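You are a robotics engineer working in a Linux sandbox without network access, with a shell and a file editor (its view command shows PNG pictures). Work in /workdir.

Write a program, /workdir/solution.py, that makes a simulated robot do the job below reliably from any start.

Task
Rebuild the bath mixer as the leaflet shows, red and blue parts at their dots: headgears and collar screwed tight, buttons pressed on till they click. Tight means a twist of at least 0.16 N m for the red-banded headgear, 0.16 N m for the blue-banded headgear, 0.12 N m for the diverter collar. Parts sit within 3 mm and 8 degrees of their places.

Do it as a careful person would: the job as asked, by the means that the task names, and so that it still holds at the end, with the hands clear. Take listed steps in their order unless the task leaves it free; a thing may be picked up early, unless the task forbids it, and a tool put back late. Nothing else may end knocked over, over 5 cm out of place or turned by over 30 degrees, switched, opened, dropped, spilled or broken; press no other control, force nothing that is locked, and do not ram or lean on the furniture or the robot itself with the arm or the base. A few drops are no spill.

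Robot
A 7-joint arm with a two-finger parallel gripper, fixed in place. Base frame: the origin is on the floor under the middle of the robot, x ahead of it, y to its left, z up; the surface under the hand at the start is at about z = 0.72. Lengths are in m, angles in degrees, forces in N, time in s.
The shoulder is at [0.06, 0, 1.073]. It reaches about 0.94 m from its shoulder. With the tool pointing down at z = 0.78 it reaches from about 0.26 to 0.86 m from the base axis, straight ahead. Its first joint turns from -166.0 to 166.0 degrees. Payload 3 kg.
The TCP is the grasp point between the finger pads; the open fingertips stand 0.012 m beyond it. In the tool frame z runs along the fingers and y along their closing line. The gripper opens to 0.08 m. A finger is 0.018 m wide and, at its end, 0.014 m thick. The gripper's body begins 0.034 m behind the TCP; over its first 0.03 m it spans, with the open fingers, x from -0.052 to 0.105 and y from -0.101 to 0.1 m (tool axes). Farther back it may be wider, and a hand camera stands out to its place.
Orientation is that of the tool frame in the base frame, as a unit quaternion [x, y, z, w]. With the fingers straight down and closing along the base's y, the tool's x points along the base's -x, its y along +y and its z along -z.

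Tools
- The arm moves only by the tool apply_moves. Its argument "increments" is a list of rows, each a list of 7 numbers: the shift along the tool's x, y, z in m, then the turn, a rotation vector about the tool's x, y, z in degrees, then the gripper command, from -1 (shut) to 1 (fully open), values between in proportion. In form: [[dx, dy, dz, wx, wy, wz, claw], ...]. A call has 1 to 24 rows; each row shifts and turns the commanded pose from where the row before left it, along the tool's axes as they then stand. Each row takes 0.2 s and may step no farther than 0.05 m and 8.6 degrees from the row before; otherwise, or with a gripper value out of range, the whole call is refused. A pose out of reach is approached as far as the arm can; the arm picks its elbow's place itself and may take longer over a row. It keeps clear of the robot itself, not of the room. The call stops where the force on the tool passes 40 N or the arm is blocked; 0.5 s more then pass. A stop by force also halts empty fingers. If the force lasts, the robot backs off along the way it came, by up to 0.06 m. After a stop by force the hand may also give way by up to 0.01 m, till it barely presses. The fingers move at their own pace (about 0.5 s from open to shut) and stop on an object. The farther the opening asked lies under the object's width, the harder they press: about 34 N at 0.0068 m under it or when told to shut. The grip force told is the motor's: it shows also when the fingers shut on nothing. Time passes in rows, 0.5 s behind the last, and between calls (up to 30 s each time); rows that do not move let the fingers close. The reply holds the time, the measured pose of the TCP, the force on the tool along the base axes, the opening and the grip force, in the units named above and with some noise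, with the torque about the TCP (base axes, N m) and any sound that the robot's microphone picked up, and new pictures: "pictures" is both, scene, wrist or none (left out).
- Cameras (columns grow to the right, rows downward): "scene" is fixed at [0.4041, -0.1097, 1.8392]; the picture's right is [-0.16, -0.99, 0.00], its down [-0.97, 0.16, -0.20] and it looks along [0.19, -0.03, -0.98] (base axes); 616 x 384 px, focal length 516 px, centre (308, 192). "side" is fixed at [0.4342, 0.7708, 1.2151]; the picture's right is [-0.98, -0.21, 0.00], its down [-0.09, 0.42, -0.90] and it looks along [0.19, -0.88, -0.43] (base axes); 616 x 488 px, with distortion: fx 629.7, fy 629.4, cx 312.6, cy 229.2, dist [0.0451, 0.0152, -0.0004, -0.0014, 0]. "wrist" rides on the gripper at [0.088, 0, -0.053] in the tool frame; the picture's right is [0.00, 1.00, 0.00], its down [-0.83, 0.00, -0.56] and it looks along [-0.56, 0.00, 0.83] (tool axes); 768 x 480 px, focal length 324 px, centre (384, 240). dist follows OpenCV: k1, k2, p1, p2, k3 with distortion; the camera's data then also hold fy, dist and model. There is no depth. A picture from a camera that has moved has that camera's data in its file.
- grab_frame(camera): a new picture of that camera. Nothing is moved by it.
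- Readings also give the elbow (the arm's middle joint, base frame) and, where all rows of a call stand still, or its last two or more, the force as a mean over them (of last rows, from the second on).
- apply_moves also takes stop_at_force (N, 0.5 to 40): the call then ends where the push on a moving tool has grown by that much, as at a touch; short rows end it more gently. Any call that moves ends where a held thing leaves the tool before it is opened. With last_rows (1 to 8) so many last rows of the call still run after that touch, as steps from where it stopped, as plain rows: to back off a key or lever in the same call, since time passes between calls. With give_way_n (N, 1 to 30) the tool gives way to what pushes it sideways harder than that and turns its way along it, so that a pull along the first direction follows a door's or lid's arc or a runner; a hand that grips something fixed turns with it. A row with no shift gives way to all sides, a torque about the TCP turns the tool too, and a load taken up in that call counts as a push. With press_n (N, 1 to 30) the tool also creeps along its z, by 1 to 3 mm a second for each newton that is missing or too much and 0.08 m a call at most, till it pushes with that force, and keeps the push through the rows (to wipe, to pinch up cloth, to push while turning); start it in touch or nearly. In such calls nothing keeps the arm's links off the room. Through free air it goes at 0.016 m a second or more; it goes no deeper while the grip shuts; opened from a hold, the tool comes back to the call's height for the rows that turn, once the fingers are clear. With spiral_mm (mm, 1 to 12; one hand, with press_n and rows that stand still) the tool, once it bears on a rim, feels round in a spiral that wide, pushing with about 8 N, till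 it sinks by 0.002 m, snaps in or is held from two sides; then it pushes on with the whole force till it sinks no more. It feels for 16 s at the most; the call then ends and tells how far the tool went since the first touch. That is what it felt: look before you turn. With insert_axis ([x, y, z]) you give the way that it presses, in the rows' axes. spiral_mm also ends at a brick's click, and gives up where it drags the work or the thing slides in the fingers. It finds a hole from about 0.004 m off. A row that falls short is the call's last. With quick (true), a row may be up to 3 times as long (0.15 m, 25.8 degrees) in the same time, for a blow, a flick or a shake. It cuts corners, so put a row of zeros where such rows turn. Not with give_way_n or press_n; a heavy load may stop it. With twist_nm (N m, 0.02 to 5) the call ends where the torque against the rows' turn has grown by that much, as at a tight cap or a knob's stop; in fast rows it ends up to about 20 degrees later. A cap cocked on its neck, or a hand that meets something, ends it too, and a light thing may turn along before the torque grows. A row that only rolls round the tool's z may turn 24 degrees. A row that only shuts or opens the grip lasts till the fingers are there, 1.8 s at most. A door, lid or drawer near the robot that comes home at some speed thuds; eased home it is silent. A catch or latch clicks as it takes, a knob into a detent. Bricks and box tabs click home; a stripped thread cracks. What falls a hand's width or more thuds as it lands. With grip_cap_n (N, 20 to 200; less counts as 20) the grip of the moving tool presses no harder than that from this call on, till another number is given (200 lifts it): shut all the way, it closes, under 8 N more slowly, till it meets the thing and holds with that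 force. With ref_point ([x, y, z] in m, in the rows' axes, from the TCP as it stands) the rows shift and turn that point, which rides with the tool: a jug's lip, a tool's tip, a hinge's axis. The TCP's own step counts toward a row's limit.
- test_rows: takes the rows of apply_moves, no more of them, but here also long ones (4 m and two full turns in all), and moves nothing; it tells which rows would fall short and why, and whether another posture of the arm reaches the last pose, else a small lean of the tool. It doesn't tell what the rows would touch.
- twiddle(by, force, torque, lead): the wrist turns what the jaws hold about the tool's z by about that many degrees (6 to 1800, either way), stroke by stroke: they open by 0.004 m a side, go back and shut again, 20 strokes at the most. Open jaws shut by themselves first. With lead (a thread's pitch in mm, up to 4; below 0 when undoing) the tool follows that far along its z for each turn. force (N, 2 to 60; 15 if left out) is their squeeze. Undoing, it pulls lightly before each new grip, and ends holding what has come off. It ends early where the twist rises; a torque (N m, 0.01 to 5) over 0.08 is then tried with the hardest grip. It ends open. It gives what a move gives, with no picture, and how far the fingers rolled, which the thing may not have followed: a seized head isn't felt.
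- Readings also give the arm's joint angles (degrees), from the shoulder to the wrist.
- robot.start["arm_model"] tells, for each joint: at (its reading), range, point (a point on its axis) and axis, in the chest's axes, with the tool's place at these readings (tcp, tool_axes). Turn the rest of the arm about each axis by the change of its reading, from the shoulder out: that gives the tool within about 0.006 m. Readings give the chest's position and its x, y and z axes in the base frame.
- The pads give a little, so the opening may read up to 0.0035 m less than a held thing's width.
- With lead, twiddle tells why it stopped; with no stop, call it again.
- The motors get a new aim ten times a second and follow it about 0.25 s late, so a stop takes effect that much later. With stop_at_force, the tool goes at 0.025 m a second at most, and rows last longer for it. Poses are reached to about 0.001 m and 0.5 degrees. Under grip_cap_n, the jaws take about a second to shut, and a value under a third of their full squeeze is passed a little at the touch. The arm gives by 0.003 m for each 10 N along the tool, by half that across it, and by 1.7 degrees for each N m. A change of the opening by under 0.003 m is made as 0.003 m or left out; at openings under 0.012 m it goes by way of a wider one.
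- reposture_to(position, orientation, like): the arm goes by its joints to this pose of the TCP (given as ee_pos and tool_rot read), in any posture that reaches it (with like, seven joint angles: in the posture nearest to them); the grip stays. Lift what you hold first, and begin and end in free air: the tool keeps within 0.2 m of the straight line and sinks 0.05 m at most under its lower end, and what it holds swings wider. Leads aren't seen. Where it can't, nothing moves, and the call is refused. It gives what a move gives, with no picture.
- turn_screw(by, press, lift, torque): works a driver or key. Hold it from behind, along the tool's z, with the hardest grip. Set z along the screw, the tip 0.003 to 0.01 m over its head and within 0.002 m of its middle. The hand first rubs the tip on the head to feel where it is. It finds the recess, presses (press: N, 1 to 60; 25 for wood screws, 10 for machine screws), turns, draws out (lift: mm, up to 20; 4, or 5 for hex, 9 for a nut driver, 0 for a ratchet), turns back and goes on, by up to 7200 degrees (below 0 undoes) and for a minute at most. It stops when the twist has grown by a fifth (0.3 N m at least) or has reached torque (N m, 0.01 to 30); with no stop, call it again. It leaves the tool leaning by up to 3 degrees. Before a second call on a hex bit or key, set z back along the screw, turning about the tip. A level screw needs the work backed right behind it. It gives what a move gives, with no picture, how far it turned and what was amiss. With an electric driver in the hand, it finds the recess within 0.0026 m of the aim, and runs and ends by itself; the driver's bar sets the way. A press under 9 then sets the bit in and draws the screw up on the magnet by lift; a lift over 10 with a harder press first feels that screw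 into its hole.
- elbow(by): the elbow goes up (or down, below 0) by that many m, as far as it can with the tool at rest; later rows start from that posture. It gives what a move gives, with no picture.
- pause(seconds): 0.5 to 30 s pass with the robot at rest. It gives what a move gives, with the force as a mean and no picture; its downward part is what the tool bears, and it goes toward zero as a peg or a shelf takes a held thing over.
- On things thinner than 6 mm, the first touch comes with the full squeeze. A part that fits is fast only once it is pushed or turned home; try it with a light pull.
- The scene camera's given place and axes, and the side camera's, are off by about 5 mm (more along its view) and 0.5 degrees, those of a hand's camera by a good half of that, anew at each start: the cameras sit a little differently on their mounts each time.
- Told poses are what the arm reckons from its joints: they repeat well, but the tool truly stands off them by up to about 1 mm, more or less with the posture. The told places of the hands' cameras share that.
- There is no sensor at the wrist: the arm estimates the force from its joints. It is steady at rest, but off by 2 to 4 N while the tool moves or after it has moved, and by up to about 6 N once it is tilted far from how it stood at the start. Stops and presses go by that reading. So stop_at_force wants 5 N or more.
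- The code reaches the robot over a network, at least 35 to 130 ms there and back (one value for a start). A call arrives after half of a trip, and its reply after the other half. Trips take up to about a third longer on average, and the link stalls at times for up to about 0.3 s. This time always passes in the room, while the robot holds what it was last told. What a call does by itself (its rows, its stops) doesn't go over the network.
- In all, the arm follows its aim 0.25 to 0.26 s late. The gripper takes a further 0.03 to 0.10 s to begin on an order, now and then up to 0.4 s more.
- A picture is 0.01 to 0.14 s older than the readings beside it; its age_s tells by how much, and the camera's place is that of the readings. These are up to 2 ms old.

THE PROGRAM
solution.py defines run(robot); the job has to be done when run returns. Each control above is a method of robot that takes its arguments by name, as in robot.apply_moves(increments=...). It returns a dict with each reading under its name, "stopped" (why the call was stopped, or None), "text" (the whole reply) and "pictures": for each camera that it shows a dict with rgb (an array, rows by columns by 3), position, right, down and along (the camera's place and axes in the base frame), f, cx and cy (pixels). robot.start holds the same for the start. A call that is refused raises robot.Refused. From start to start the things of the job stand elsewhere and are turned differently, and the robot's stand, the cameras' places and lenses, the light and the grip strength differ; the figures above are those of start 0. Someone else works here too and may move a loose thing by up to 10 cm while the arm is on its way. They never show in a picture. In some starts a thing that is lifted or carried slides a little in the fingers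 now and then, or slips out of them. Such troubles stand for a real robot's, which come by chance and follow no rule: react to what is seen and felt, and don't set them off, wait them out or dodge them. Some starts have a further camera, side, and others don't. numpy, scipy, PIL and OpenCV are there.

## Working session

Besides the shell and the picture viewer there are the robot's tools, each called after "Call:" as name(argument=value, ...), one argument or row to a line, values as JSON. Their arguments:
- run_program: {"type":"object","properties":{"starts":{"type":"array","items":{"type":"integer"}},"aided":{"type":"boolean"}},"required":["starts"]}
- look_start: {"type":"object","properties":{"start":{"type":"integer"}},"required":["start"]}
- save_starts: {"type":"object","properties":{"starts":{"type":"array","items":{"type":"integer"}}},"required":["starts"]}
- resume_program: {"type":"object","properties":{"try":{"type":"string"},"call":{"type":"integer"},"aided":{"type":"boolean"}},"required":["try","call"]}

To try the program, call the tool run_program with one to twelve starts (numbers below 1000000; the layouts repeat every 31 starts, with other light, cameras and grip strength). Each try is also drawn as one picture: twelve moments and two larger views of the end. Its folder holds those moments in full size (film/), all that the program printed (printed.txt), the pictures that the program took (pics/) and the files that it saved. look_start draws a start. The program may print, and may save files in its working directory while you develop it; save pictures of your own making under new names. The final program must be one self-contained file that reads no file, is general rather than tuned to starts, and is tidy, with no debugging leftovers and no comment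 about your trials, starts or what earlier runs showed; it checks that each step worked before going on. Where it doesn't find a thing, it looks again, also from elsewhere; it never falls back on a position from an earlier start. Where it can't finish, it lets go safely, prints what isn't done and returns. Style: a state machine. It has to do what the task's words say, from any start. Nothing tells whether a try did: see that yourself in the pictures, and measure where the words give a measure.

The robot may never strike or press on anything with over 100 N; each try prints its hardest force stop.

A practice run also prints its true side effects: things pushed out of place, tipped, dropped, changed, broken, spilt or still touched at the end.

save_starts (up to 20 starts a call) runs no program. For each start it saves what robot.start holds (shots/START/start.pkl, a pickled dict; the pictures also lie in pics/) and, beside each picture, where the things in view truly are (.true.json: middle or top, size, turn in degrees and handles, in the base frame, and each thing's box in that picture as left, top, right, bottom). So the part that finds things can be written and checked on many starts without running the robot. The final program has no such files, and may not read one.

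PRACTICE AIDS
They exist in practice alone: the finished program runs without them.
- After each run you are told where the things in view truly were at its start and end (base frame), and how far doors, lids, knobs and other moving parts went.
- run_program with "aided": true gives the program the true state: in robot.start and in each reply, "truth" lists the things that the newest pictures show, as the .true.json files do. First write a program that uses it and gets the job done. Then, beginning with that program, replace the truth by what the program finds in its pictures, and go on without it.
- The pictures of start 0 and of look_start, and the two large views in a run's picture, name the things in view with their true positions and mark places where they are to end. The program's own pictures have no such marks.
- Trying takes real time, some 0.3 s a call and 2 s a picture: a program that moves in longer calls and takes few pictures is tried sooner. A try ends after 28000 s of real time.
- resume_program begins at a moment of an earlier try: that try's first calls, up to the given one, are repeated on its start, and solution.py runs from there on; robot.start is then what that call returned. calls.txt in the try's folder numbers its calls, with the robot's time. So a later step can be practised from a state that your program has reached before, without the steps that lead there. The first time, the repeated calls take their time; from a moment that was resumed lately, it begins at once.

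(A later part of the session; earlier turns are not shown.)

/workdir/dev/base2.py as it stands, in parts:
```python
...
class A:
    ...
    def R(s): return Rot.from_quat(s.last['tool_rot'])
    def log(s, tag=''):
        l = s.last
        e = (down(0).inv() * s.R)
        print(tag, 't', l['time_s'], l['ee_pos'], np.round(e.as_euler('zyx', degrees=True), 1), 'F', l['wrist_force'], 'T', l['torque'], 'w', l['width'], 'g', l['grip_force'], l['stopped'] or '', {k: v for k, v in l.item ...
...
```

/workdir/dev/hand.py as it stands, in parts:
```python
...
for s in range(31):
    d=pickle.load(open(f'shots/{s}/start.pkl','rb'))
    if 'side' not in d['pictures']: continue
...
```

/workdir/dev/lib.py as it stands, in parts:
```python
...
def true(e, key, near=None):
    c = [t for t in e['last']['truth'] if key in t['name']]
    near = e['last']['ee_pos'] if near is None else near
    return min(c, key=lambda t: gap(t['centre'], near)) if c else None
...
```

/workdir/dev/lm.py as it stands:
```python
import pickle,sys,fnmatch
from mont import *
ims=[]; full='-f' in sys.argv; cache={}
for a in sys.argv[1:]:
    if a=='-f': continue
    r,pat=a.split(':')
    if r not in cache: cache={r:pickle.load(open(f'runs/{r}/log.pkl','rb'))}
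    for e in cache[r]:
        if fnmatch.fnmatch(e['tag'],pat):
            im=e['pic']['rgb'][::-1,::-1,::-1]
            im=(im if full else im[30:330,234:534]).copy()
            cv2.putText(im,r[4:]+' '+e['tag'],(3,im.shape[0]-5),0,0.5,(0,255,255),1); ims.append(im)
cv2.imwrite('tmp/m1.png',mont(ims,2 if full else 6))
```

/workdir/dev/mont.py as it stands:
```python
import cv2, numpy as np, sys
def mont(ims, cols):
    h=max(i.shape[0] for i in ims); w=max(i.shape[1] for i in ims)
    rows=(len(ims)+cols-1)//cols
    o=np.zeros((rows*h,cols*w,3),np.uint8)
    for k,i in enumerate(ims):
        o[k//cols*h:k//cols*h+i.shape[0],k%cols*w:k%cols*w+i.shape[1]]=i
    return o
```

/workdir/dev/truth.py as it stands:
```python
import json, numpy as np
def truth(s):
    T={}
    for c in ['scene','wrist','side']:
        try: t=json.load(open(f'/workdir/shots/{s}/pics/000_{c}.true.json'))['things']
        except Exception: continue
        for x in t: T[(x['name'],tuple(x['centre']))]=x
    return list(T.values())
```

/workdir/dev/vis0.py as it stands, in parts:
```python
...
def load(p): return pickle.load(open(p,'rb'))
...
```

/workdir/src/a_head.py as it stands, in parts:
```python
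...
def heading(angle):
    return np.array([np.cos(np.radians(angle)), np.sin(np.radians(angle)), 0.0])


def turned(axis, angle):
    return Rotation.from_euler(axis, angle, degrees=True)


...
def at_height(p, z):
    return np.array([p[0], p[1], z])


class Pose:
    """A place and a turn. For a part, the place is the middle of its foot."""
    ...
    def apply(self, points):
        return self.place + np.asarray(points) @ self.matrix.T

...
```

```bash
cd /workdir && cat dev/base2.py dev/ex7.py dev/lib.py dev/det2.py
```

```text
import numpy as np, cv2, pickle, json
from scipy.spatial.transform import Rotation as Rot
np.set_printoptions(suppress=True, precision=4, linewidth=200)
def down(yaw, tilt=0.0):
    return Rot.from_euler('z', yaw, degrees=True) * Rot.from_euler('y', 180 - tilt, degrees=True)
SKIP = ('time_s','ee_pos','tool_rot','wrist_force','torque','width','grip_force','stopped','text','pictures','truth','elbow','chest position','chest axes','joint angles',"joints allow a turn about the tool's z of",'mean force')
class A:
    def __init__(s, robot):
        s.r = robot; s.last = robot.start; s.claw = float(np.clip(s.last['width'] / 0.04 - 1, -1, 1)); s.sync(); s.n = 0
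        if s.last['grip_force'] > 5: s.claw = -1.0
    def sync(s):
        s.cp = s.p; s.cR = s.R; s.k = 1
    @property
    def p(s): return np.array(s.last['ee_pos'])
    @property
    def R(s): return Rot.from_quat(s.last['tool_rot'])
    def log(s, tag=''):
        l = s.last
        e = (down(0).inv() * s.R)
        print(tag, 't', l['time_s'], l['ee_pos'], np.round(e.as_euler('zyx', degrees=True), 1), 'F', l['wrist_force'], 'T', l['torque'], 'w', l['width'], 'g', l['grip_force'], l['stopped'] or '', {k: v for k, v in l.items() if k not in SKIP} or '')
    def do(s, rows, tag=None, **k):
        for i in range(0, len(rows), 24):
            s.last = s.r.apply_moves(increments=rows[i:i + 24], **k)
            for r in rows[i:i + 24]:
                s.cp = s.cp + s.cR.apply(r[:3]); s.cR = s.cR * Rot.from_rotvec(r[3:6], degrees=True)
            if s.last['stopped'] or 'press_n' in k or 'give_way_n' in k: s.sync(); break
        if tag: s.log(tag)
        return s.last
    def go(s, p, R=None, step=0.04, tag=None, free=True, **k):
        R = s.cR if R is None else R
        rv = (s.cR.inv() * R).as_rotvec(degrees=True); d = np.array(p) - s.cp
        n = max(1, int(np.ceil(np.linalg.norm(d) / step)), int(np.ceil(np.linalg.norm(rv) / 8)))
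        rows = [[*map(float, (s.cR * Rot.from_rotvec(rv * i / n, degrees=True)).inv().apply(d / n)), *map(float, rv / n), s.claw] for i in range(n)]
        s.do(rows, tag, **k)
        if free and not k:
            s.cp = s.cp + (s.p - s.cp) * 0.4
            s.cR = s.cR * Rot.from_rotvec((s.cR.inv() * s.R).as_rotvec() * 0.4)
        return s.last
    def still(s, n=2): return [[0, 0, 0, 0, 0, 0, s.claw]] * n
    def grip(s, w, n=3, tag='grip', **k):
        s.claw = float(np.clip(w / 0.04 - 1, -1, 1))
        return s.do(s.still(n), tag, **k)
    def shot(s, name, cams='wrist'):
        s.last = s.r.apply_moves(increments=s.still(1), pictures=cams)
        pic = s.last['pictures']['wrist']
        pickle.dump(dict(pic=pic, last={k: v for k, v in s.last.items() if k != 'pictures'}), open(f'{name}.pkl', 'wb'))
        return s.last
    def truth(s, *keys):
        for t in s.last.get('truth', []):
            if any(k in t['name'] for k in keys) and t['centre'][2] > 0.77: print('   TRUE', t['name'], t['centre'], t['yaw'], t['tilt'], t['foot_top_z'])
YAW = 9.9
NECK = np.array([0.696, -0.0785]); AX = np.array([-np.sin(0.1726), np.cos(0.1726)])
HOT = NECK + 0.09 * AX; COLD = NECK - 0.09 * AX
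def pick(a, name, xy, tip, w, yaw=0, safe=0.89, **k):
    a.go([*a.cp[:2], safe]); a.grip(w + 0.02, tag=None)
    a.go([*xy, safe], down(yaw)); a.go([*xy, tip + 0.03], down(yaw)); a.go([*xy, tip + 0.012], down(yaw), step=0.005, tag=name + ' at')
    a.grip(0, **k); a.shot(name + '_0')
    a.go([*xy, safe], step=0.02, tag='lifted'); a.shot(name + '_1')
def over(a, name, xy, z, yaw=YAW, safe=0.89):
    a.go([*xy, safe], down(yaw)); a.go([*xy, z + 0.01], down(yaw), step=0.02); a.go([*xy, z], down(yaw), step=0.005, tag='over'); a.shot(name + '_2')
def release(a, name, w, safe=0.89):
    a.shot(name + '_3'); a.grip(w); a.go([*a.cp[:2], a.cp[2] + 0.03], step=0.01); a.shot(name + '_4'); a.truth(name[:4]); a.go([*a.cp[:2], safe])
def creep(a, z1, step=0.0015, fmax=12):
    f0 = np.array(a.last['wrist_force'])
    while a.cp[2] > z1 + 1e-4:
        a.do([[0, 0, step, 0, 0, 0, a.claw]]); f = np.array(a.last['wrist_force']) - f0
        if a.p[2] - a.cp[2] > 0.001 or abs(f[:2]).max() > 3.5: print('   z %.4f' % a.cp[2], np.round((a.p - a.cp) * 1000, 1), np.round(f, 1), {k: v for k, v in a.last.items() if k not in SKIP} or '')
        if f[2] > fmax: break
def twiddle(a, **k):
    a.last = a.r.twiddle(**k); a.sync(); a.log('twiddle'); a.claw = a.last['width'] / 0.04 - 1
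GR = {'piston': (.757, .011, .790), 'collar': (.7265, .0312, .807), 'jumper': (.740, .0088, .788), 'ring': (.731, .0343, .795), 'headgear': (.7395, .0238, .8), 'shroud': (.732, .043, .795), 'handle': (.7265, .0312, .832), 'button': (.7265, .0195, .849)}
def run(robot):
    a = A(robot); a.log = lambda tag='': None
    LOG = []
    def shot(tag, cams='wrist'):
        a.last = robot.apply_moves(increments=a.still(1), pictures=cams)
        LOG.append(dict(tag=tag, pic=a.last['pictures']['wrist'], last={k: v for k, v in a.last.items() if k != 'pictures'}))
        return a.last['truth']
    def near(T, key, xy):
        c = [t for t in T if key in t['name']]
        return min(c, key=lambda t: np.linalg.norm(np.array(t['centre'][:2]) - xy)) if c else None
    b = [t for t in robot.start['truth'] if 'body' in t['name']][0]
    yaw = b['yaw'] + 90; y = np.radians(yaw); back = np.array([np.cos(y), np.sin(y)]); left = np.array([-np.sin(y), np.cos(y)])
    neck = np.array(b['centre'][:2]) + 0.0305 * back
    a.go([*a.cp[:2], 0.97]); a.go([*(neck - 0.03 * back), 0.97], down(yaw)); shot('body_high')
    for d in (-80, -30, 30, 80):
        a.go([*neck, 0.86], down(yaw + d)); shot(f'body_{d}')
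    for k in (1, -1):
        for d in (45 * k, -45 * k):
            a.go([*(neck + 0.09 * k * left), 0.85], down(yaw + d)); shot(f'tap{k}_{d}')
    P = {}
    for k in (1, -1):
        a.go([*a.cp[:2], 0.92])
        c = neck + 0.29 * k * left - 0.04 * back
        for j, q in enumerate([c + 0.05 * back, c - 0.03 * back]):
            r = q - [0.06, 0]; q = [0.06, 0] + r * min(1, 0.78 / np.linalg.norm(r))
            a.go([*q, 0.92], down(yaw)); T = shot(f'tray{k}_{j}')
            for t in T:
                for key in GR:
                    if key in t['name'] and (np.array(t['centre'][:2]) - neck) @ left * k > 0: P[key, k] = t
    n = 0
    for key in GR:
        for k in (1, -1):
            if (key, k) not in P: continue
            xy = np.array(P[key, k]['centre'][:2]); tip, w, foot = GR[key]
            r = xy - [0.06, 0]
            if np.linalg.norm(r) > 0.79: continue
            a.go([*a.cp[:2], 0.88]); a.go([*xy, 0.88], down(yaw)); a.go([*xy, 0.82])
            t = near(shot(f'{key}{k}_v0'), key, xy)
            if t and np.linalg.norm(t['centre'][:2] - xy) > 0.004:
                print('MOVED', key, k, xy, t['centre'], t['yaw'], t['tilt']); xy = np.array(t['centre'][:2])
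            if not t or t['tilt'] > 10 or np.linalg.norm(xy - [0.06, 0]) > 0.79: continue
            gy = t['yaw'] + 90
            if key == 'handle': gy = (t['yaw'] + 45 - yaw - 90 + 45) % 90 - 45 + yaw + 90
            elif key == 'headgear': gy = (gy - yaw + 30) % 60 - 30 + yaw
            else: gy = yaw
            a.grip(w + 0.018, n=1); a.go([*xy, 0.81], down(gy)); a.go([*xy, tip + 0.025]); a.go([*xy, tip + 0.012], step=0.005)
            a.grip(0, n=1); n += 1
            def rel(tag):
                t = near(shot(f'{key}{k}_{tag}'), key, a.p[:2])
                if t is None: return np.full(4, 99.), None
                return np.r_[a.R.inv().apply(np.array(t['centre']) - a.p) * 1000, t['tilt']], t
            r0, t0 = rel('grip')
            if abs(a.last['width'] - w) > 0.003: print('MISS', key, k, a.last['width'], t0['centre'], xy); a.grip(0.06); continue
            seat = neck + (0 if key in ('piston', 'collar') else 0.09 * k) * left
            z = max(foot + 0.01, 0.822) + tip + 0.012 - 0.724; lost = False; ts = a.last['time_s']
            for tag, ps in (('hover', [[*xy, z], [*seat, z]]), ('back', [[*xy, z], [*xy, tip + 0.02]])):
                for p in ps:
                    a.go(p, step=0.008 if abs(p[2] - a.cp[2]) > 0.01 else 0.02)
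                    if a.last['stopped']:
                        print('STOP', n, key, k, tag, a.last['stopped'][:40], np.round((a.p - [*xy, tip + 0.012]) * 1000), round(a.last['time_s'] - ts, 1), a.last['width'], a.last.get('heard')); break
                r1, t = rel(tag)
                if abs(r1 - r0).max() > 1.6: print('SLID', n, key, k, tag, np.round(r1 - r0, 1), a.last['width'], t and (t['centre'], t['tilt']))
                r0 = r1
                if a.last['width'] < 0.003: lost = True; break
            if not lost: a.go([*xy, tip + 0.0125], step=0.004, stop_at_force=10)
            else: a.grip(0.08, n=1); a.go([*xy, 0.88]); shot(f'{key}{k}_fell0'); a.go([*xy, 0.86], down(yaw + 70)); shot(f'{key}{k}_fell1')
            a.grip(w + 0.018, n=2); a.go([*a.cp[:2], 0.88]); a.grip(0.08, n=1)
    a.go([*a.cp[:2], 0.95])
    print(n, 'picks')
    pickle.dump(LOG, open('log.pkl', 'wb'))
import glob, pickle, sys, os, fnmatch, time
sys.path.insert(0, '/workdir/dev')
from mont import mont
for _f in sorted(glob.glob('/workdir/src/*.py')): exec(compile(open(_f).read(), _f, 'exec'))
np.set_printoptions(suppress=True, precision=4, linewidth=200)
RUNS = sorted(os.path.basename(os.path.dirname(p)) for p in glob.glob('/workdir/runs/01[56]_*/log.pkl'))
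def log(run):
    return {e['tag']: e for e in pickle.load(open(f'/workdir/runs/{run}/log.pkl', 'rb'))}
def pic(e, mount=np.zeros(6)):
    return Picture(dict(e['last'], pictures={'wrist': e['pic']}), mount)
def true(e, key, near=None):
    c = [t for t in e['last']['truth'] if key in t['name']]
    near = e['last']['ee_pos'] if near is None else near
    return min(c, key=lambda t: gap(t['centre'], near)) if c else None
def zoom(v, centre, size=0.035, out=400, pts=(), text=''):
    centre = np.array(centre); uv = v.project(centre); h = size * v.focal / ((centre - v.eye) @ v.axes[:, 2]); k = out / 2 / h
    M = np.array([[-k, 0, out / 2 + k * uv[0]], [0, -k, out / 2 + k * uv[1]]])
    im = cv2.warpAffine(np.ascontiguousarray(v.rgb[:, :, ::-1]), M, (out, out), flags=cv2.INTER_CUBIC)
    for P, col in pts:
        if len(P):
            for x in v.project(P) @ M[:, :2].T + M[:, 2]: cv2.circle(im, tuple(int(round(t * 8)) for t in x), 9, col, -1, cv2.LINE_AA, 3)
    cv2.putText(im, text, (3, out - 6), 0, 0.5, (0, 255, 255), 1)
    return im
from lib import *
CAL=pickle.load(open('tmp/cal.pkl','rb'))
PARTS=leaflet_parts(); ims=[]
for r in RUNS[::2]:
    L=log(r); m,bp,by=CAL[r]; body=Pose(bp,turned('z',by)); scr=BODY.placed(body)+[(b,body) for b in [BOARD,*PIPES]]
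    for k in(1,-1):
        e=L[f'tray{k}_1']; v=pic(e,m)
        F=survey(v,[p for p in PARTS if p.tray==k],scr)
        for p,H in F.items():
            for s,q in H:
                ok=any(gap(q.place,t['centre'])<.004 for t in e['last']['truth'] if p.kind in t['name'])
                if (not ok and s>.46) or (ok and s<.48): ims.append(zoom(v,middle_of(p,q),0.04,out=220,pts=[(p.model.contour(v,q,spacing=.003)[0],(255,0,255))],text=f'{p.kind} {s:.2f} {ok}'))
cv2.imwrite('tmp/m1.png',mont(ims[:24],8))
```

View /workdir/start0/pics/000_scene.png

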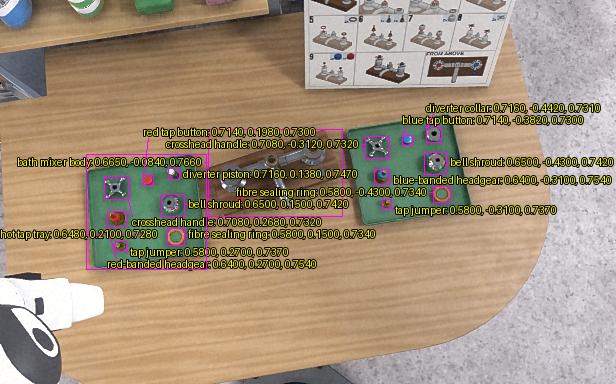

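```bash
cd /workdir && python3 dev/lm.py '016_start20:tray*' -f; ls runs/016_start20 runs/014_start0 runs/013_start0; python3 - <<'E'
import pickle
L=pickle.load(open('runs/016_start20/log.pkl','rb'))
e=L[0]; print({k:v for k,v in e['last'].items() if k!='truth'}); print({k:v for k,v in e['pic'].items() if k!='rgb'})
for t in e['last']['truth']: print(t)
E
```

```text
runs/013_start0:
buttona_0.pkl
buttona_1.pkl
buttona_2.pkl
buttona_3.pkl
buttona_4.pkl
buttonb_0.pkl
buttonb_1.pkl
buttonb_2.pkl
buttonb_3.pkl
buttonb_4.pkl
calls.txt
film
film.png
handlea_0.pkl
handlea_1.pkl
handlea_2.pkl
handlea_3.pkl
handlea_4.pkl
handleb_0.pkl
handleb_1.pkl
handleb_2.pkl
handleb_3.pkl
handleb_4.pkl
pics
printed.txt
solution.py

runs/014_start0:
calls.txt
film
film.png
head_0.pkl
head_1.pkl
head_2.pkl
pics
printed.txt
solution.py
tray_0.pkl
tray_1.pkl

runs/016_start20:
calls.txt
film
film.png
log.pkl
pics
printed.txt
solution.py
{'stopped': None, 'text': "time_s: 5.6\nee_pos: [0.6091, -0.0362, 0.9698]\ntool_rot: [0.0, 1.0, 0.0, 0.001]\nwrist_force: [-0.8, 0.0, 0.1]\nmean force: [-0.55, -0.11, 0.45]\ntorque: [0.09, 0.13, 0.03]\nwidth: 0.08\ngrip_force: 0.2\njoint angles: [8.0, 7.7, -11.9, 125.0, 2.2, 47.5, -5.3]\nelbow: [0.184, 0.0, 1.3751]\njoints allow a turn about the tool's z of: [120.0, -200.0]\nchest position: [-0.0001, 0.0, 1.0731]\nchest axes: [[1.0, 0.0, 0.0], [0.0, 1.0, 0.0], [0.0, 0.0, 1.0]]", 'time_s': 5.6, 'ee_pos': [0.6091, -0.0362, 0.9698], 'tool_rot': [0.0, 1.0, 0.0, 0.001], 'wrist_force': [-0.8, 0.0, 0.1], 'mean force': [-0.55, -0.11, 0.45], 'torque': [0.09, 0.13, 0.03], 'width': 0.08, 'grip_force': 0.2, 'joint angles': [8.0, 7.7, -11.9, 125.0, 2.2, 47.5, -5.3], 'elbow': [0.184, 0.0, 1.3751], "joints allow a turn about the tool's z of": [120.0, -200.0], 'chest position':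 [-0.0001, 0.0, 1.0731], 'chest axes': [[1.0, 0.0, 0.0], [0.0, 1.0, 0.0], [0.0, 0.0, 1.0]]}
{'position': array([ 0.5228, -0.0364,  1.0236]), 'right': array([ 7.e-04,  1.e+00, -4.e-04]), 'down': array([ 8.268e-01, -4.000e-04,  5.626e-01]), 'along': array([ 5.626e-01, -8.000e-04, -8.268e-01]), 'f': 324.5, 'cx': 384.0, 'cy': 240.0, 'age_s': 0.088}
{'name': 'bath mixer body', 'centre': [0.609, -0.036, 0.766], 'size': [0.27, 0.151, 0.092], 'yaw': -90.0, 'tilt': 0, 'foot_top_z': [0.72, 0.812]}
{'name': 'tap jumper', 'centre': [0.601, 0.342, 0.737], 'size': [0.019, 0.019, 0.027], 'yaw': -101.0, 'tilt': 0, 'foot_top_z': [0.724, 0.751]}
{'name': 'fibre sealing ring', 'centre': [0.579, 0.224, 0.734], 'size': [0.035, 0.035, 0.005], 'yaw': -101.0, 'tilt': 0, 'foot_top_z': [0.732, 0.737]}
{'name': 'bell shroud', 'centre': [0.627, 0.278, 0.742], 'size': [0.044, 0.044, 0.037], 'yaw': -166.0, 'tilt': 0, 'foot_top_z': [0.724, 0.761]}
{'name': 'crosshead handle', 'centre': [0.727, 0.316, 0.732], 'size': [0.059, 0.059, 0.016], 'yaw': -56.0, 'tilt': 0, 'foot_top_z': [0.724, 0.74]}
{'name': 'tap jumper', 'centre': [0.58, -0.26, 0.737], 'size': [0.019, 0.019, 0.027], 'yaw': -90.0, 'tilt': 0, 'foot_top_z': [0.724, 0.751]}
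{'name': 'fibre sealing ring', 'centre': [0.58, -0.38, 0.734], 'size': [0.035, 0.035, 0.005], 'yaw': -90.0, 'tilt': 0, 'foot_top_z': [0.732, 0.737]}
{'name': 'bell shroud', 'centre': [0.65, -0.38, 0.742], 'size': [0.044, 0.044, 0.037], 'yaw': -90.0, 'tilt': 0, 'foot_top_z': [0.724, 0.761]}
{'name': 'crosshead handle', 'centre': [0.708, -0.262, 0.732], 'size': [0.059, 0.059, 0.016], 'yaw': -45.0, 'tilt': 0, 'foot_top_z': [0.724, 0.74]}
{'name': 'diverter piston', 'centre': [0.71, 0.187, 0.747], 'size': [0.016, 0.016, 0.046], 'yaw': -101.0, 'tilt': 0, 'foot_top_z': [0.724, 0.77]}
{'name': 'red-banded headgear', 'centre': [0.66, 0.331, 0.754], 'size': [0.033, 0.033, 0.06], 'yaw': -101.0, 'tilt': 0, 'foot_top_z': [0.724, 0.784]}
{'name': 'red tap button', 'centre': [0.72, 0.246, 0.73], 'size': [0.02, 0.02, 0.012], 'yaw': -101.0, 'tilt': 0, 'foot_top_z': [0.724, 0.736]}
{'name': 'blue-banded headgear', 'centre': [0.64, -0.26, 0.754], 'size': [0.033, 0.033, 0.06], 'yaw': -90.0, 'tilt': 0, 'foot_top_z': [0.724, 0.784]}
{'name': 'blue tap button', 'centre': [0.714, -0.332, 0.73], 'size': [0.02, 0.02, 0.012], 'yaw': -90.0, 'tilt': 0, 'foot_top_z': [0.724, 0.736]}
{'name': 'diverter collar', 'centre': [0.716, -0.392, 0.731], 'size': [0.032, 0.032, 0.014], 'yaw': -90.0, 'tilt': 0, 'foot_top_z': [0.724, 0.738]}
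{'name': 'cold tap tray', 'centre': [0.648, -0.32, 0.728], 'size': [0.24, 0.22, 0.016], 'yaw': -90.0, 'tilt': 0, 'foot_top_z': [0.72, 0.736]}
```

View /workdir/tmp/m1.png

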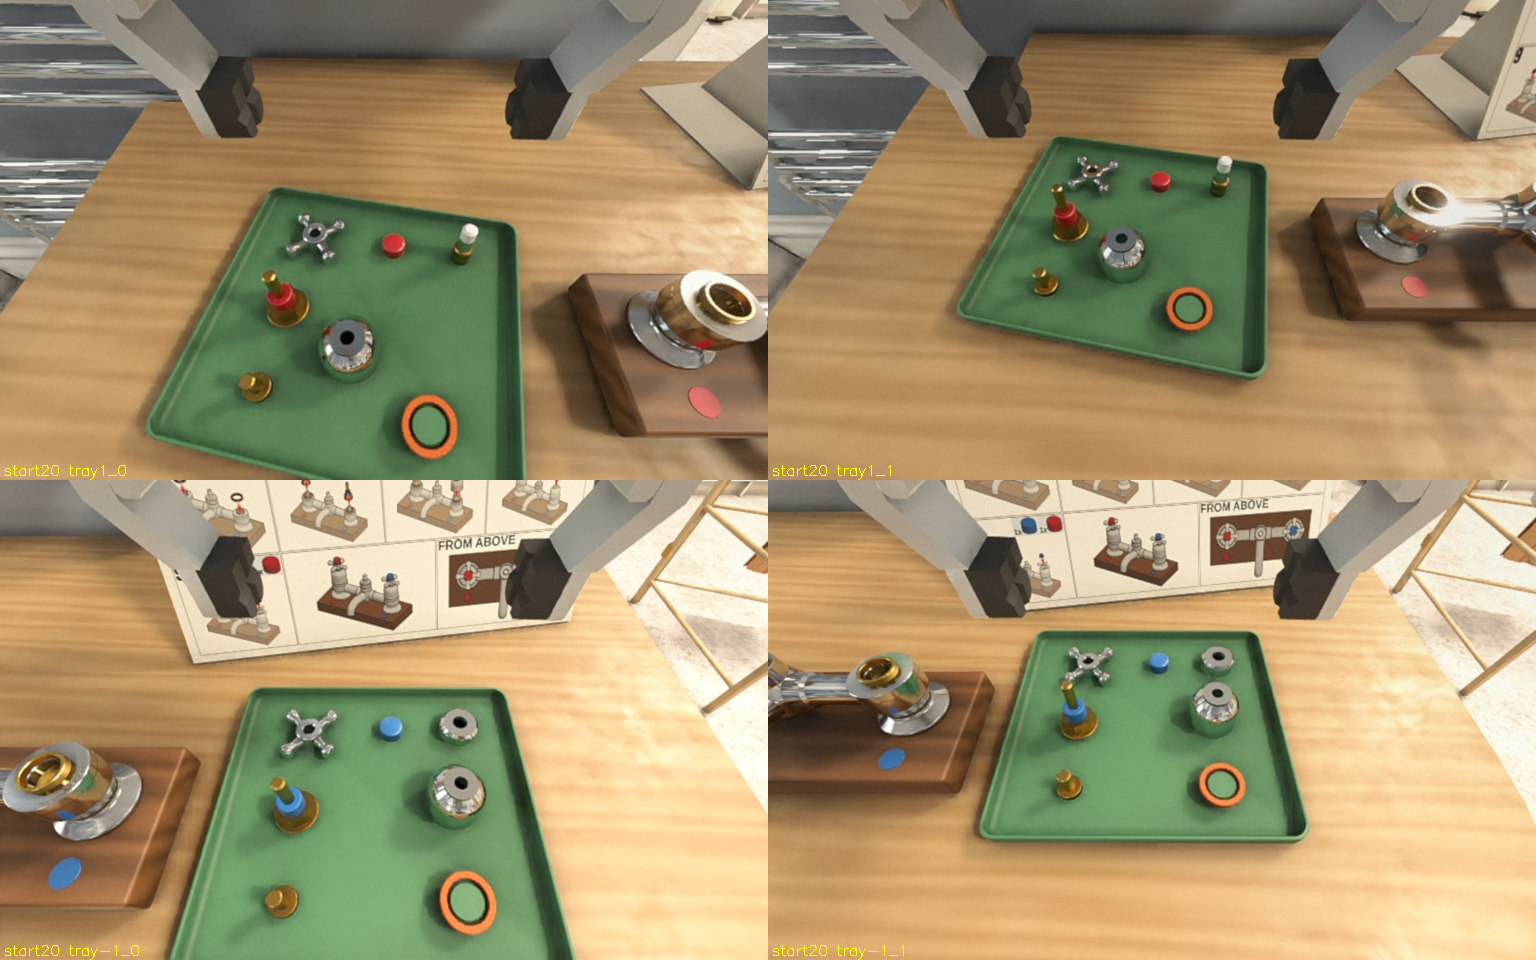

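```bash
cd /workdir && cat dev/lay.py; python3 - <<'E'
import json,glob,numpy as np
# in-tray layout of parts in all starts
for s in range(31):
    T={}
    for f in glob.glob(f'shots/{s}/pics/*.true.json')+glob.glob(f'shots/{s}/*.true.json'):
        d=json.load(open(f))
        d=d if isinstance(d,list) else d.get('things',d)
        for t in d: T[(t['name'],tuple(t['centre'][:2]) if 'centre' in t else 0)]=t
    if s==0: print(list(T.values())[0])
    trays=[t for t in T.values() if 'tray' in t['name']]
    b=[t for t in T.values() if 'body' in t['name']][0]
    out=f"{s:2d} body {b['centre'][:2]} {b['yaw']+90:.0f} "
    for tr in trays:
        y=np.radians(tr['yaw']+90); R=np.array([[np.cos(y),np.sin(y)],[-np.sin(y),np.cos(y)]])
        out+=f"| {tr['name'][:3]} {tr['centre'][:2]} {tr['yaw']+90:.0f}: "
        for t in T.values():
            q=R@(np.array(t['centre'][:2])-tr['centre'][:2])
            if abs(q).max()<.11 and 'tray' not in t['name'] and s<6: out+=f"{t['name'].split()[-1][:3]}({q[0]*1000:.0f},{q[1]*1000:.0f}) "
    print(out)
E
```

```text
from truth import truth
import numpy as np, cv2
from mont import mont
ims=[]
for s in range(31):
    T=truth(s)
    im=np.full((330,300,3),255,np.uint8)
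    f=lambda p:(int((0.75-p[1])*250),int((1.1-p[0])*250))
    cv2.circle(im,f((0.06,0)),int(0.79*250),(200,200,200),1)
    o=''
    for t in T:
        c=np.array(t['centre'][:2]); a=np.radians(t['yaw']); R=np.array([[np.cos(a),-np.sin(a)],[np.sin(a),np.cos(a)]])
        if t['size'][0]>0.1:
            P=c+(np.array([[1,1],[1,-1],[-1,-1],[-1,1]])*np.array(t['size'][:2])/2)@R.T
            cv2.polylines(im,[np.array([f(p) for p in P])],True,(0,120,0) if 'tray' in t['name'] else (0,0,0))
        else: cv2.circle(im,f(c),max(1,int(t['size'][0]*125)),(0,0,255) if 'headgear' in t['name'] else (255,0,0),1)
        if 'body' in t['name']:
            n=c+R@[0,0.0305]; o='%.3f'%max(np.linalg.norm(n+k*R@[0.09,0]-[0.06,0]) for k in(-1,1))
    cv2.putText(im,f'{s} {o}',(5,20),0,0.6,(0,0,0),1); ims.append(im[:230])
cv2.imwrite('tmp/m1.png',mont(ims,6))
print(set(t['name'] for s in range(31) for t in truth(s)))
{'name': 'bath mixer body', 'centre': [0.665, -0.084, 0.766], 'size': [0.27, 0.151, 0.092], 'yaw': -80.0, 'tilt': 0, 'foot_top_z': [0.72, 0.812], 'box': [208, 129, 342, 216]}
 0 body [0.665, -0.084] 10 | hot [0.648, 0.21] 0: jum(-68,60) rin(-68,-60) shr(2,-60) han(60,58) pis(68,-72) hea(-8,60) but(66,-12) 
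 1 body [0.557, 0.382] 47 | hot [0.381, 0.607] 45: jum(-69,60) rin(-69,-60) shr(1,-59) han(59,58) pis(68,-72) hea(-9,60) but(96,-33) 
 2 body [0.635, -0.096] 1 
 3 body [0.614, -0.027] 0 | hot [0.648, 0.26] 0: jum(-68,60) rin(-68,-60) shr(2,-60) han(60,58) pis(68,-72) hea(-8,60) but(66,-12) 
 4 body [0.427, 0.505] 44 
 5 body [0.489, 0.5] 47 | hot [0.273, 0.714] 42: jum(-68,60) rin(-68,-60) shr(2,-60) han(60,59) pis(69,-71) hea(-8,60) but(66,-11) 
 6 body [0.485, 0.44] 55 | col [0.72, 0.267] 45: 
 7 body [0.633, -0.113] -2 | col [0.648, -0.42] 0: 
 8 body [0.624, -0.044] 1 
 9 body [0.626, -0.031] -7 | col [0.648, -0.32] 0: 
10 body [0.595, 0.426] 49 
11 body [0.493, 0.44] 52 | hot [0.312, 0.693] 38: 
12 body [0.517, 0.491] 41 
13 body [0.504, 0.478] 49 
14 body [0.546, 0.486] 46 | hot [0.31, 0.677] 45: 
15 body [0.684, 0.008] -6 | hot [0.649, 0.325] -9: 
16 body [0.614, 0.015] -8 
17 body [0.704, -0.075] -1 | hot [0.748, 0.21] 0: 
18 body [0.654, -0.065] 1 | hot [0.648, 0.21] 0: 
19 body [0.414, 0.525] 40 | col [0.649, 0.338] 45: 
20 body [0.609, -0.036] 0 | hot [0.657, 0.271] -11: 
21 body [0.49, 0.458] 44 | col [0.71, 0.276] 42: 
22 body [0.609, -0.048] 0 
23 body [0.456, 0.491] 53 | col [0.685, 0.302] 45: 
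24 body [0.648, -0.033] 10 | hot [0.648, 0.26] 0: 
25 body [0.503, 0.453] 42 | hot [0.31, 0.677] 45: 
26 body [0.608, -0.065] 2 | hot [0.654, 0.211] -1: 
27 body [0.516, 0.484] 54 
28 body [0.652, -0.018] -1 | hot [0.648, 0.26] 0: 
29 body [0.67, -0.031] 2 | col [0.648, -0.32] 0: 
30 body [0.562, 0.444] 51 
```

```bash
cd /workdir && cat dev/truth.py dev/mont.py && cat > dev/top.py <<'E'
from lib import *
from truth import truth
ims=[]
for s in range(31):
    st=pickle.load(open(f'shots/{s}/start.pkl','rb')); c=st['pictures']['scene']
    b=[t for t in truth(s) if 'body' in t['name']][0]; yaw=b['yaw']+90
    body=Pose(at_height(np.array(b['centre'])+.0305*heading(yaw),.72),turned('z',yaw))
    k=400; Y,X=np.meshgrid(.5-np.arange(400)/k,.36-np.arange(290)/k)
    P=body.apply(np.stack([X,Y,0*X],-1)); q=(P-c['position'])@np.stack([c['right'],c['down'],c['along']],1)
    uv=(q[...,:2]/q[...,2:]*c['f']+[c['cx'],c['cy']]).astype(np.float32)
    im=cv2.remap(np.ascontiguousarray(c['rgb'][:,:,::-1]),uv,None,cv2.INTER_LINEAR)
    for y in(.09,-.09): cv2.circle(im,(int((.5-y)*k),int(.36*k)),int(.12*k),(255,0,255),1)
    cv2.putText(im,str(s),(5,20),0,.7,(0,255,255),2); ims.append(im)
cv2.imwrite('tmp/m1.png',mont(ims[:16],4)); cv2.imwrite('tmp/m2.png',mont(ims[16:],4))
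E
python3 dev/top.py; cat runs/013_start0/printed.txt | cut -c1-220 | tail -42
```

```text
import json, numpy as np
def truth(s):
    T={}
    for c in ['scene','wrist','side']:
        try: t=json.load(open(f'/workdir/shots/{s}/pics/000_{c}.true.json'))['things']
        except Exception: continue
        for x in t: T[(x['name'],tuple(x['centre']))]=x
    return list(T.values())
import cv2, numpy as np, sys
def mont(ims, cols):
    h=max(i.shape[0] for i in ims); w=max(i.shape[1] for i in ims)
    rows=(len(ims)+cols-1)//cols
    o=np.zeros((rows*h,cols*w,3),np.uint8)
    for k,i in enumerate(ims):
        o[k//cols*h:k//cols*h+i.shape[0],k%cols*w:k%cols*w+i.shape[1]]=i
    return o
   z 0.8615 [ 1.  -0.1  2.6] [-1.3 -0.5  6.4] 
   z 0.8605 [ 1.  -0.2  3.6] [-2.3 -0.5  8.4] 
   z 0.8595 [ 1.  -0.2  4.5] [-3.3 -0.4 10.4] 
   z 0.8585 [ 0.6 -0.2  4.8] [-3.1  0.1 10. ] {'heard': 'snap'}
   z 0.8575 [ 0.6 -0.2  5.8] [-4.5  0.1 12.2] 
   z 0.8565 [ 0.6 -0.2  6.7] [-5.4  0.1 14.1] 
   z 0.8555 [ 0.7 -0.2  7.7] [-6.5  0.  16.1] 
   z 0.8545 [ 0.7 -0.2  8.7] [-7.3  0.  18. ] 
   z 0.8535 [ 0.7 -0.2  9.6] [-8.1  0.  20. ] 
   z 0.8525 [ 0.7 -0.2 10.5] [-8.9  0.  21.9] 
   z 0.8515 [ 0.7 -0.2 11.5] [-9.9  0.  23.9] 
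   z 0.8505 [ 0.8 -0.2 12.5] [-10.9   0.   26.1] 
   z 0.8495 [ 0.8 -0.2 13.4] [-11.9  -0.1  28.1] 
grip t 654.6 [0.6813, 0.01, 0.8629] [-9.9 -0.2 -0. ] F [-0.4, 0.6, -0.1] T [-0.19, 0.01, 0.08] w 0.0405 g 0.1  
   TRUE red tap button [0.68, 0.01, 0.855] -80.0 0 [0.849, 0.861]
   TRUE red tap button [0.68, 0.01, 0.855] -80.0 0 [0.849, 0.861]
buttonb at t 665.0 [0.7137, -0.3824, 0.7377] [0.1 0.2 0.1] F [-1.7, -1.2, 0.1] T [0.12, -0.23, 0.06] w 0.0405 g 0.1  
grip t 666.4 [0.7136, -0.3823, 0.7376] [0.1 0.2 0.1] F [-1.8, -1.2, 0.0] T [0.11, -0.23, 0.05] w 0.0196 g 34.1  
lifted t 669.5 [0.7137, -0.3826, 0.8981] [-0.   0.2  0.1] F [-1.6, -0.9, -1.9] T [0.08, -0.29, -0.15] w 0.0196 g 33.6  
over t 674.0 [0.7123, -0.1673, 0.8724] [-9.8  0.   0. ] F [-1.8, -0.7, -0.7] T [0.11, -0.12, 0.07] w 0.0196 g 34.1  
   z 0.8665 [ 0.1 -0.3  1.3] [-1.9  0.5  6.9] 
   z 0.8655 [-0.2 -0.4  2. ] [-2.6  0.3  6.8] 
   z 0.8645 [-0.3 -0.4  2.8] [-5.9  1.5 10. ] 
   z 0.8635 [-0.3 -0.4  3.7] [-6.7  1.7 11.7] 
   z 0.8615 [-0.9 -0.4  0.6] [-3.5 -0.1  4.2] 
   z 0.8605 [-0.9 -0.4  1.6] [-3.2  0.   6. ] 
   z 0.8595 [-0.9 -0.4  2.5] [-4.1  0.2  7.8] 
   z 0.8585 [-0.9 -0.4  3.5] [-4.9  0.5  9.7] 
   z 0.8575 [-0.9 -0.4  4.6] [-5.9  0.7 11.5] 
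   z 0.8565 [-0.9 -0.4  5.6] [-6.7  1.  13.3] 
   z 0.8555 [-0.9 -0.4  6.6] [-7.6  1.2 15.2] 
   z 0.8545 [-0.9 -0.4  7.6] [-8.3  1.4 17. ] 
   z 0.8535 [-0.9 -0.4  8.5] [-9.1  1.6 18.9] 
   z 0.8525 [-0.9 -0.4  9.5] [-10.1   1.8  20.6] 
   z 0.8515 [-0.9 -0.4 10.6] [-11.    2.1  22.4] 
   z 0.8505 [-0.9 -0.4 11.5] [-12.    2.3  24.4] 
   z 0.8495 [-0.8 -0.4 12.4] [-12.4   2.5  25.8] 
grip t 696.7 [0.7106, -0.1677, 0.8619] [-9.6 -0.4 -0.2] F [-0.7, 0.1, 0.5] T [0.04, -0.06, -0.02] w 0.0396 g 0.0  
   TRUE red tap button [0.68, 0.01, 0.855] -80.0 0 [0.849, 0.861]
   TRUE blue tap button [0.71, -0.168, 0.855] -80.0 0 [0.849, 0.861]
   TRUE red tap button [0.68, 0.01, 0.855] -80.0 0 [0.849, 0.861]
   TRUE blue tap button [0.71, -0.168, 0.855] -80.0 0 [0.849, 0.861]
```

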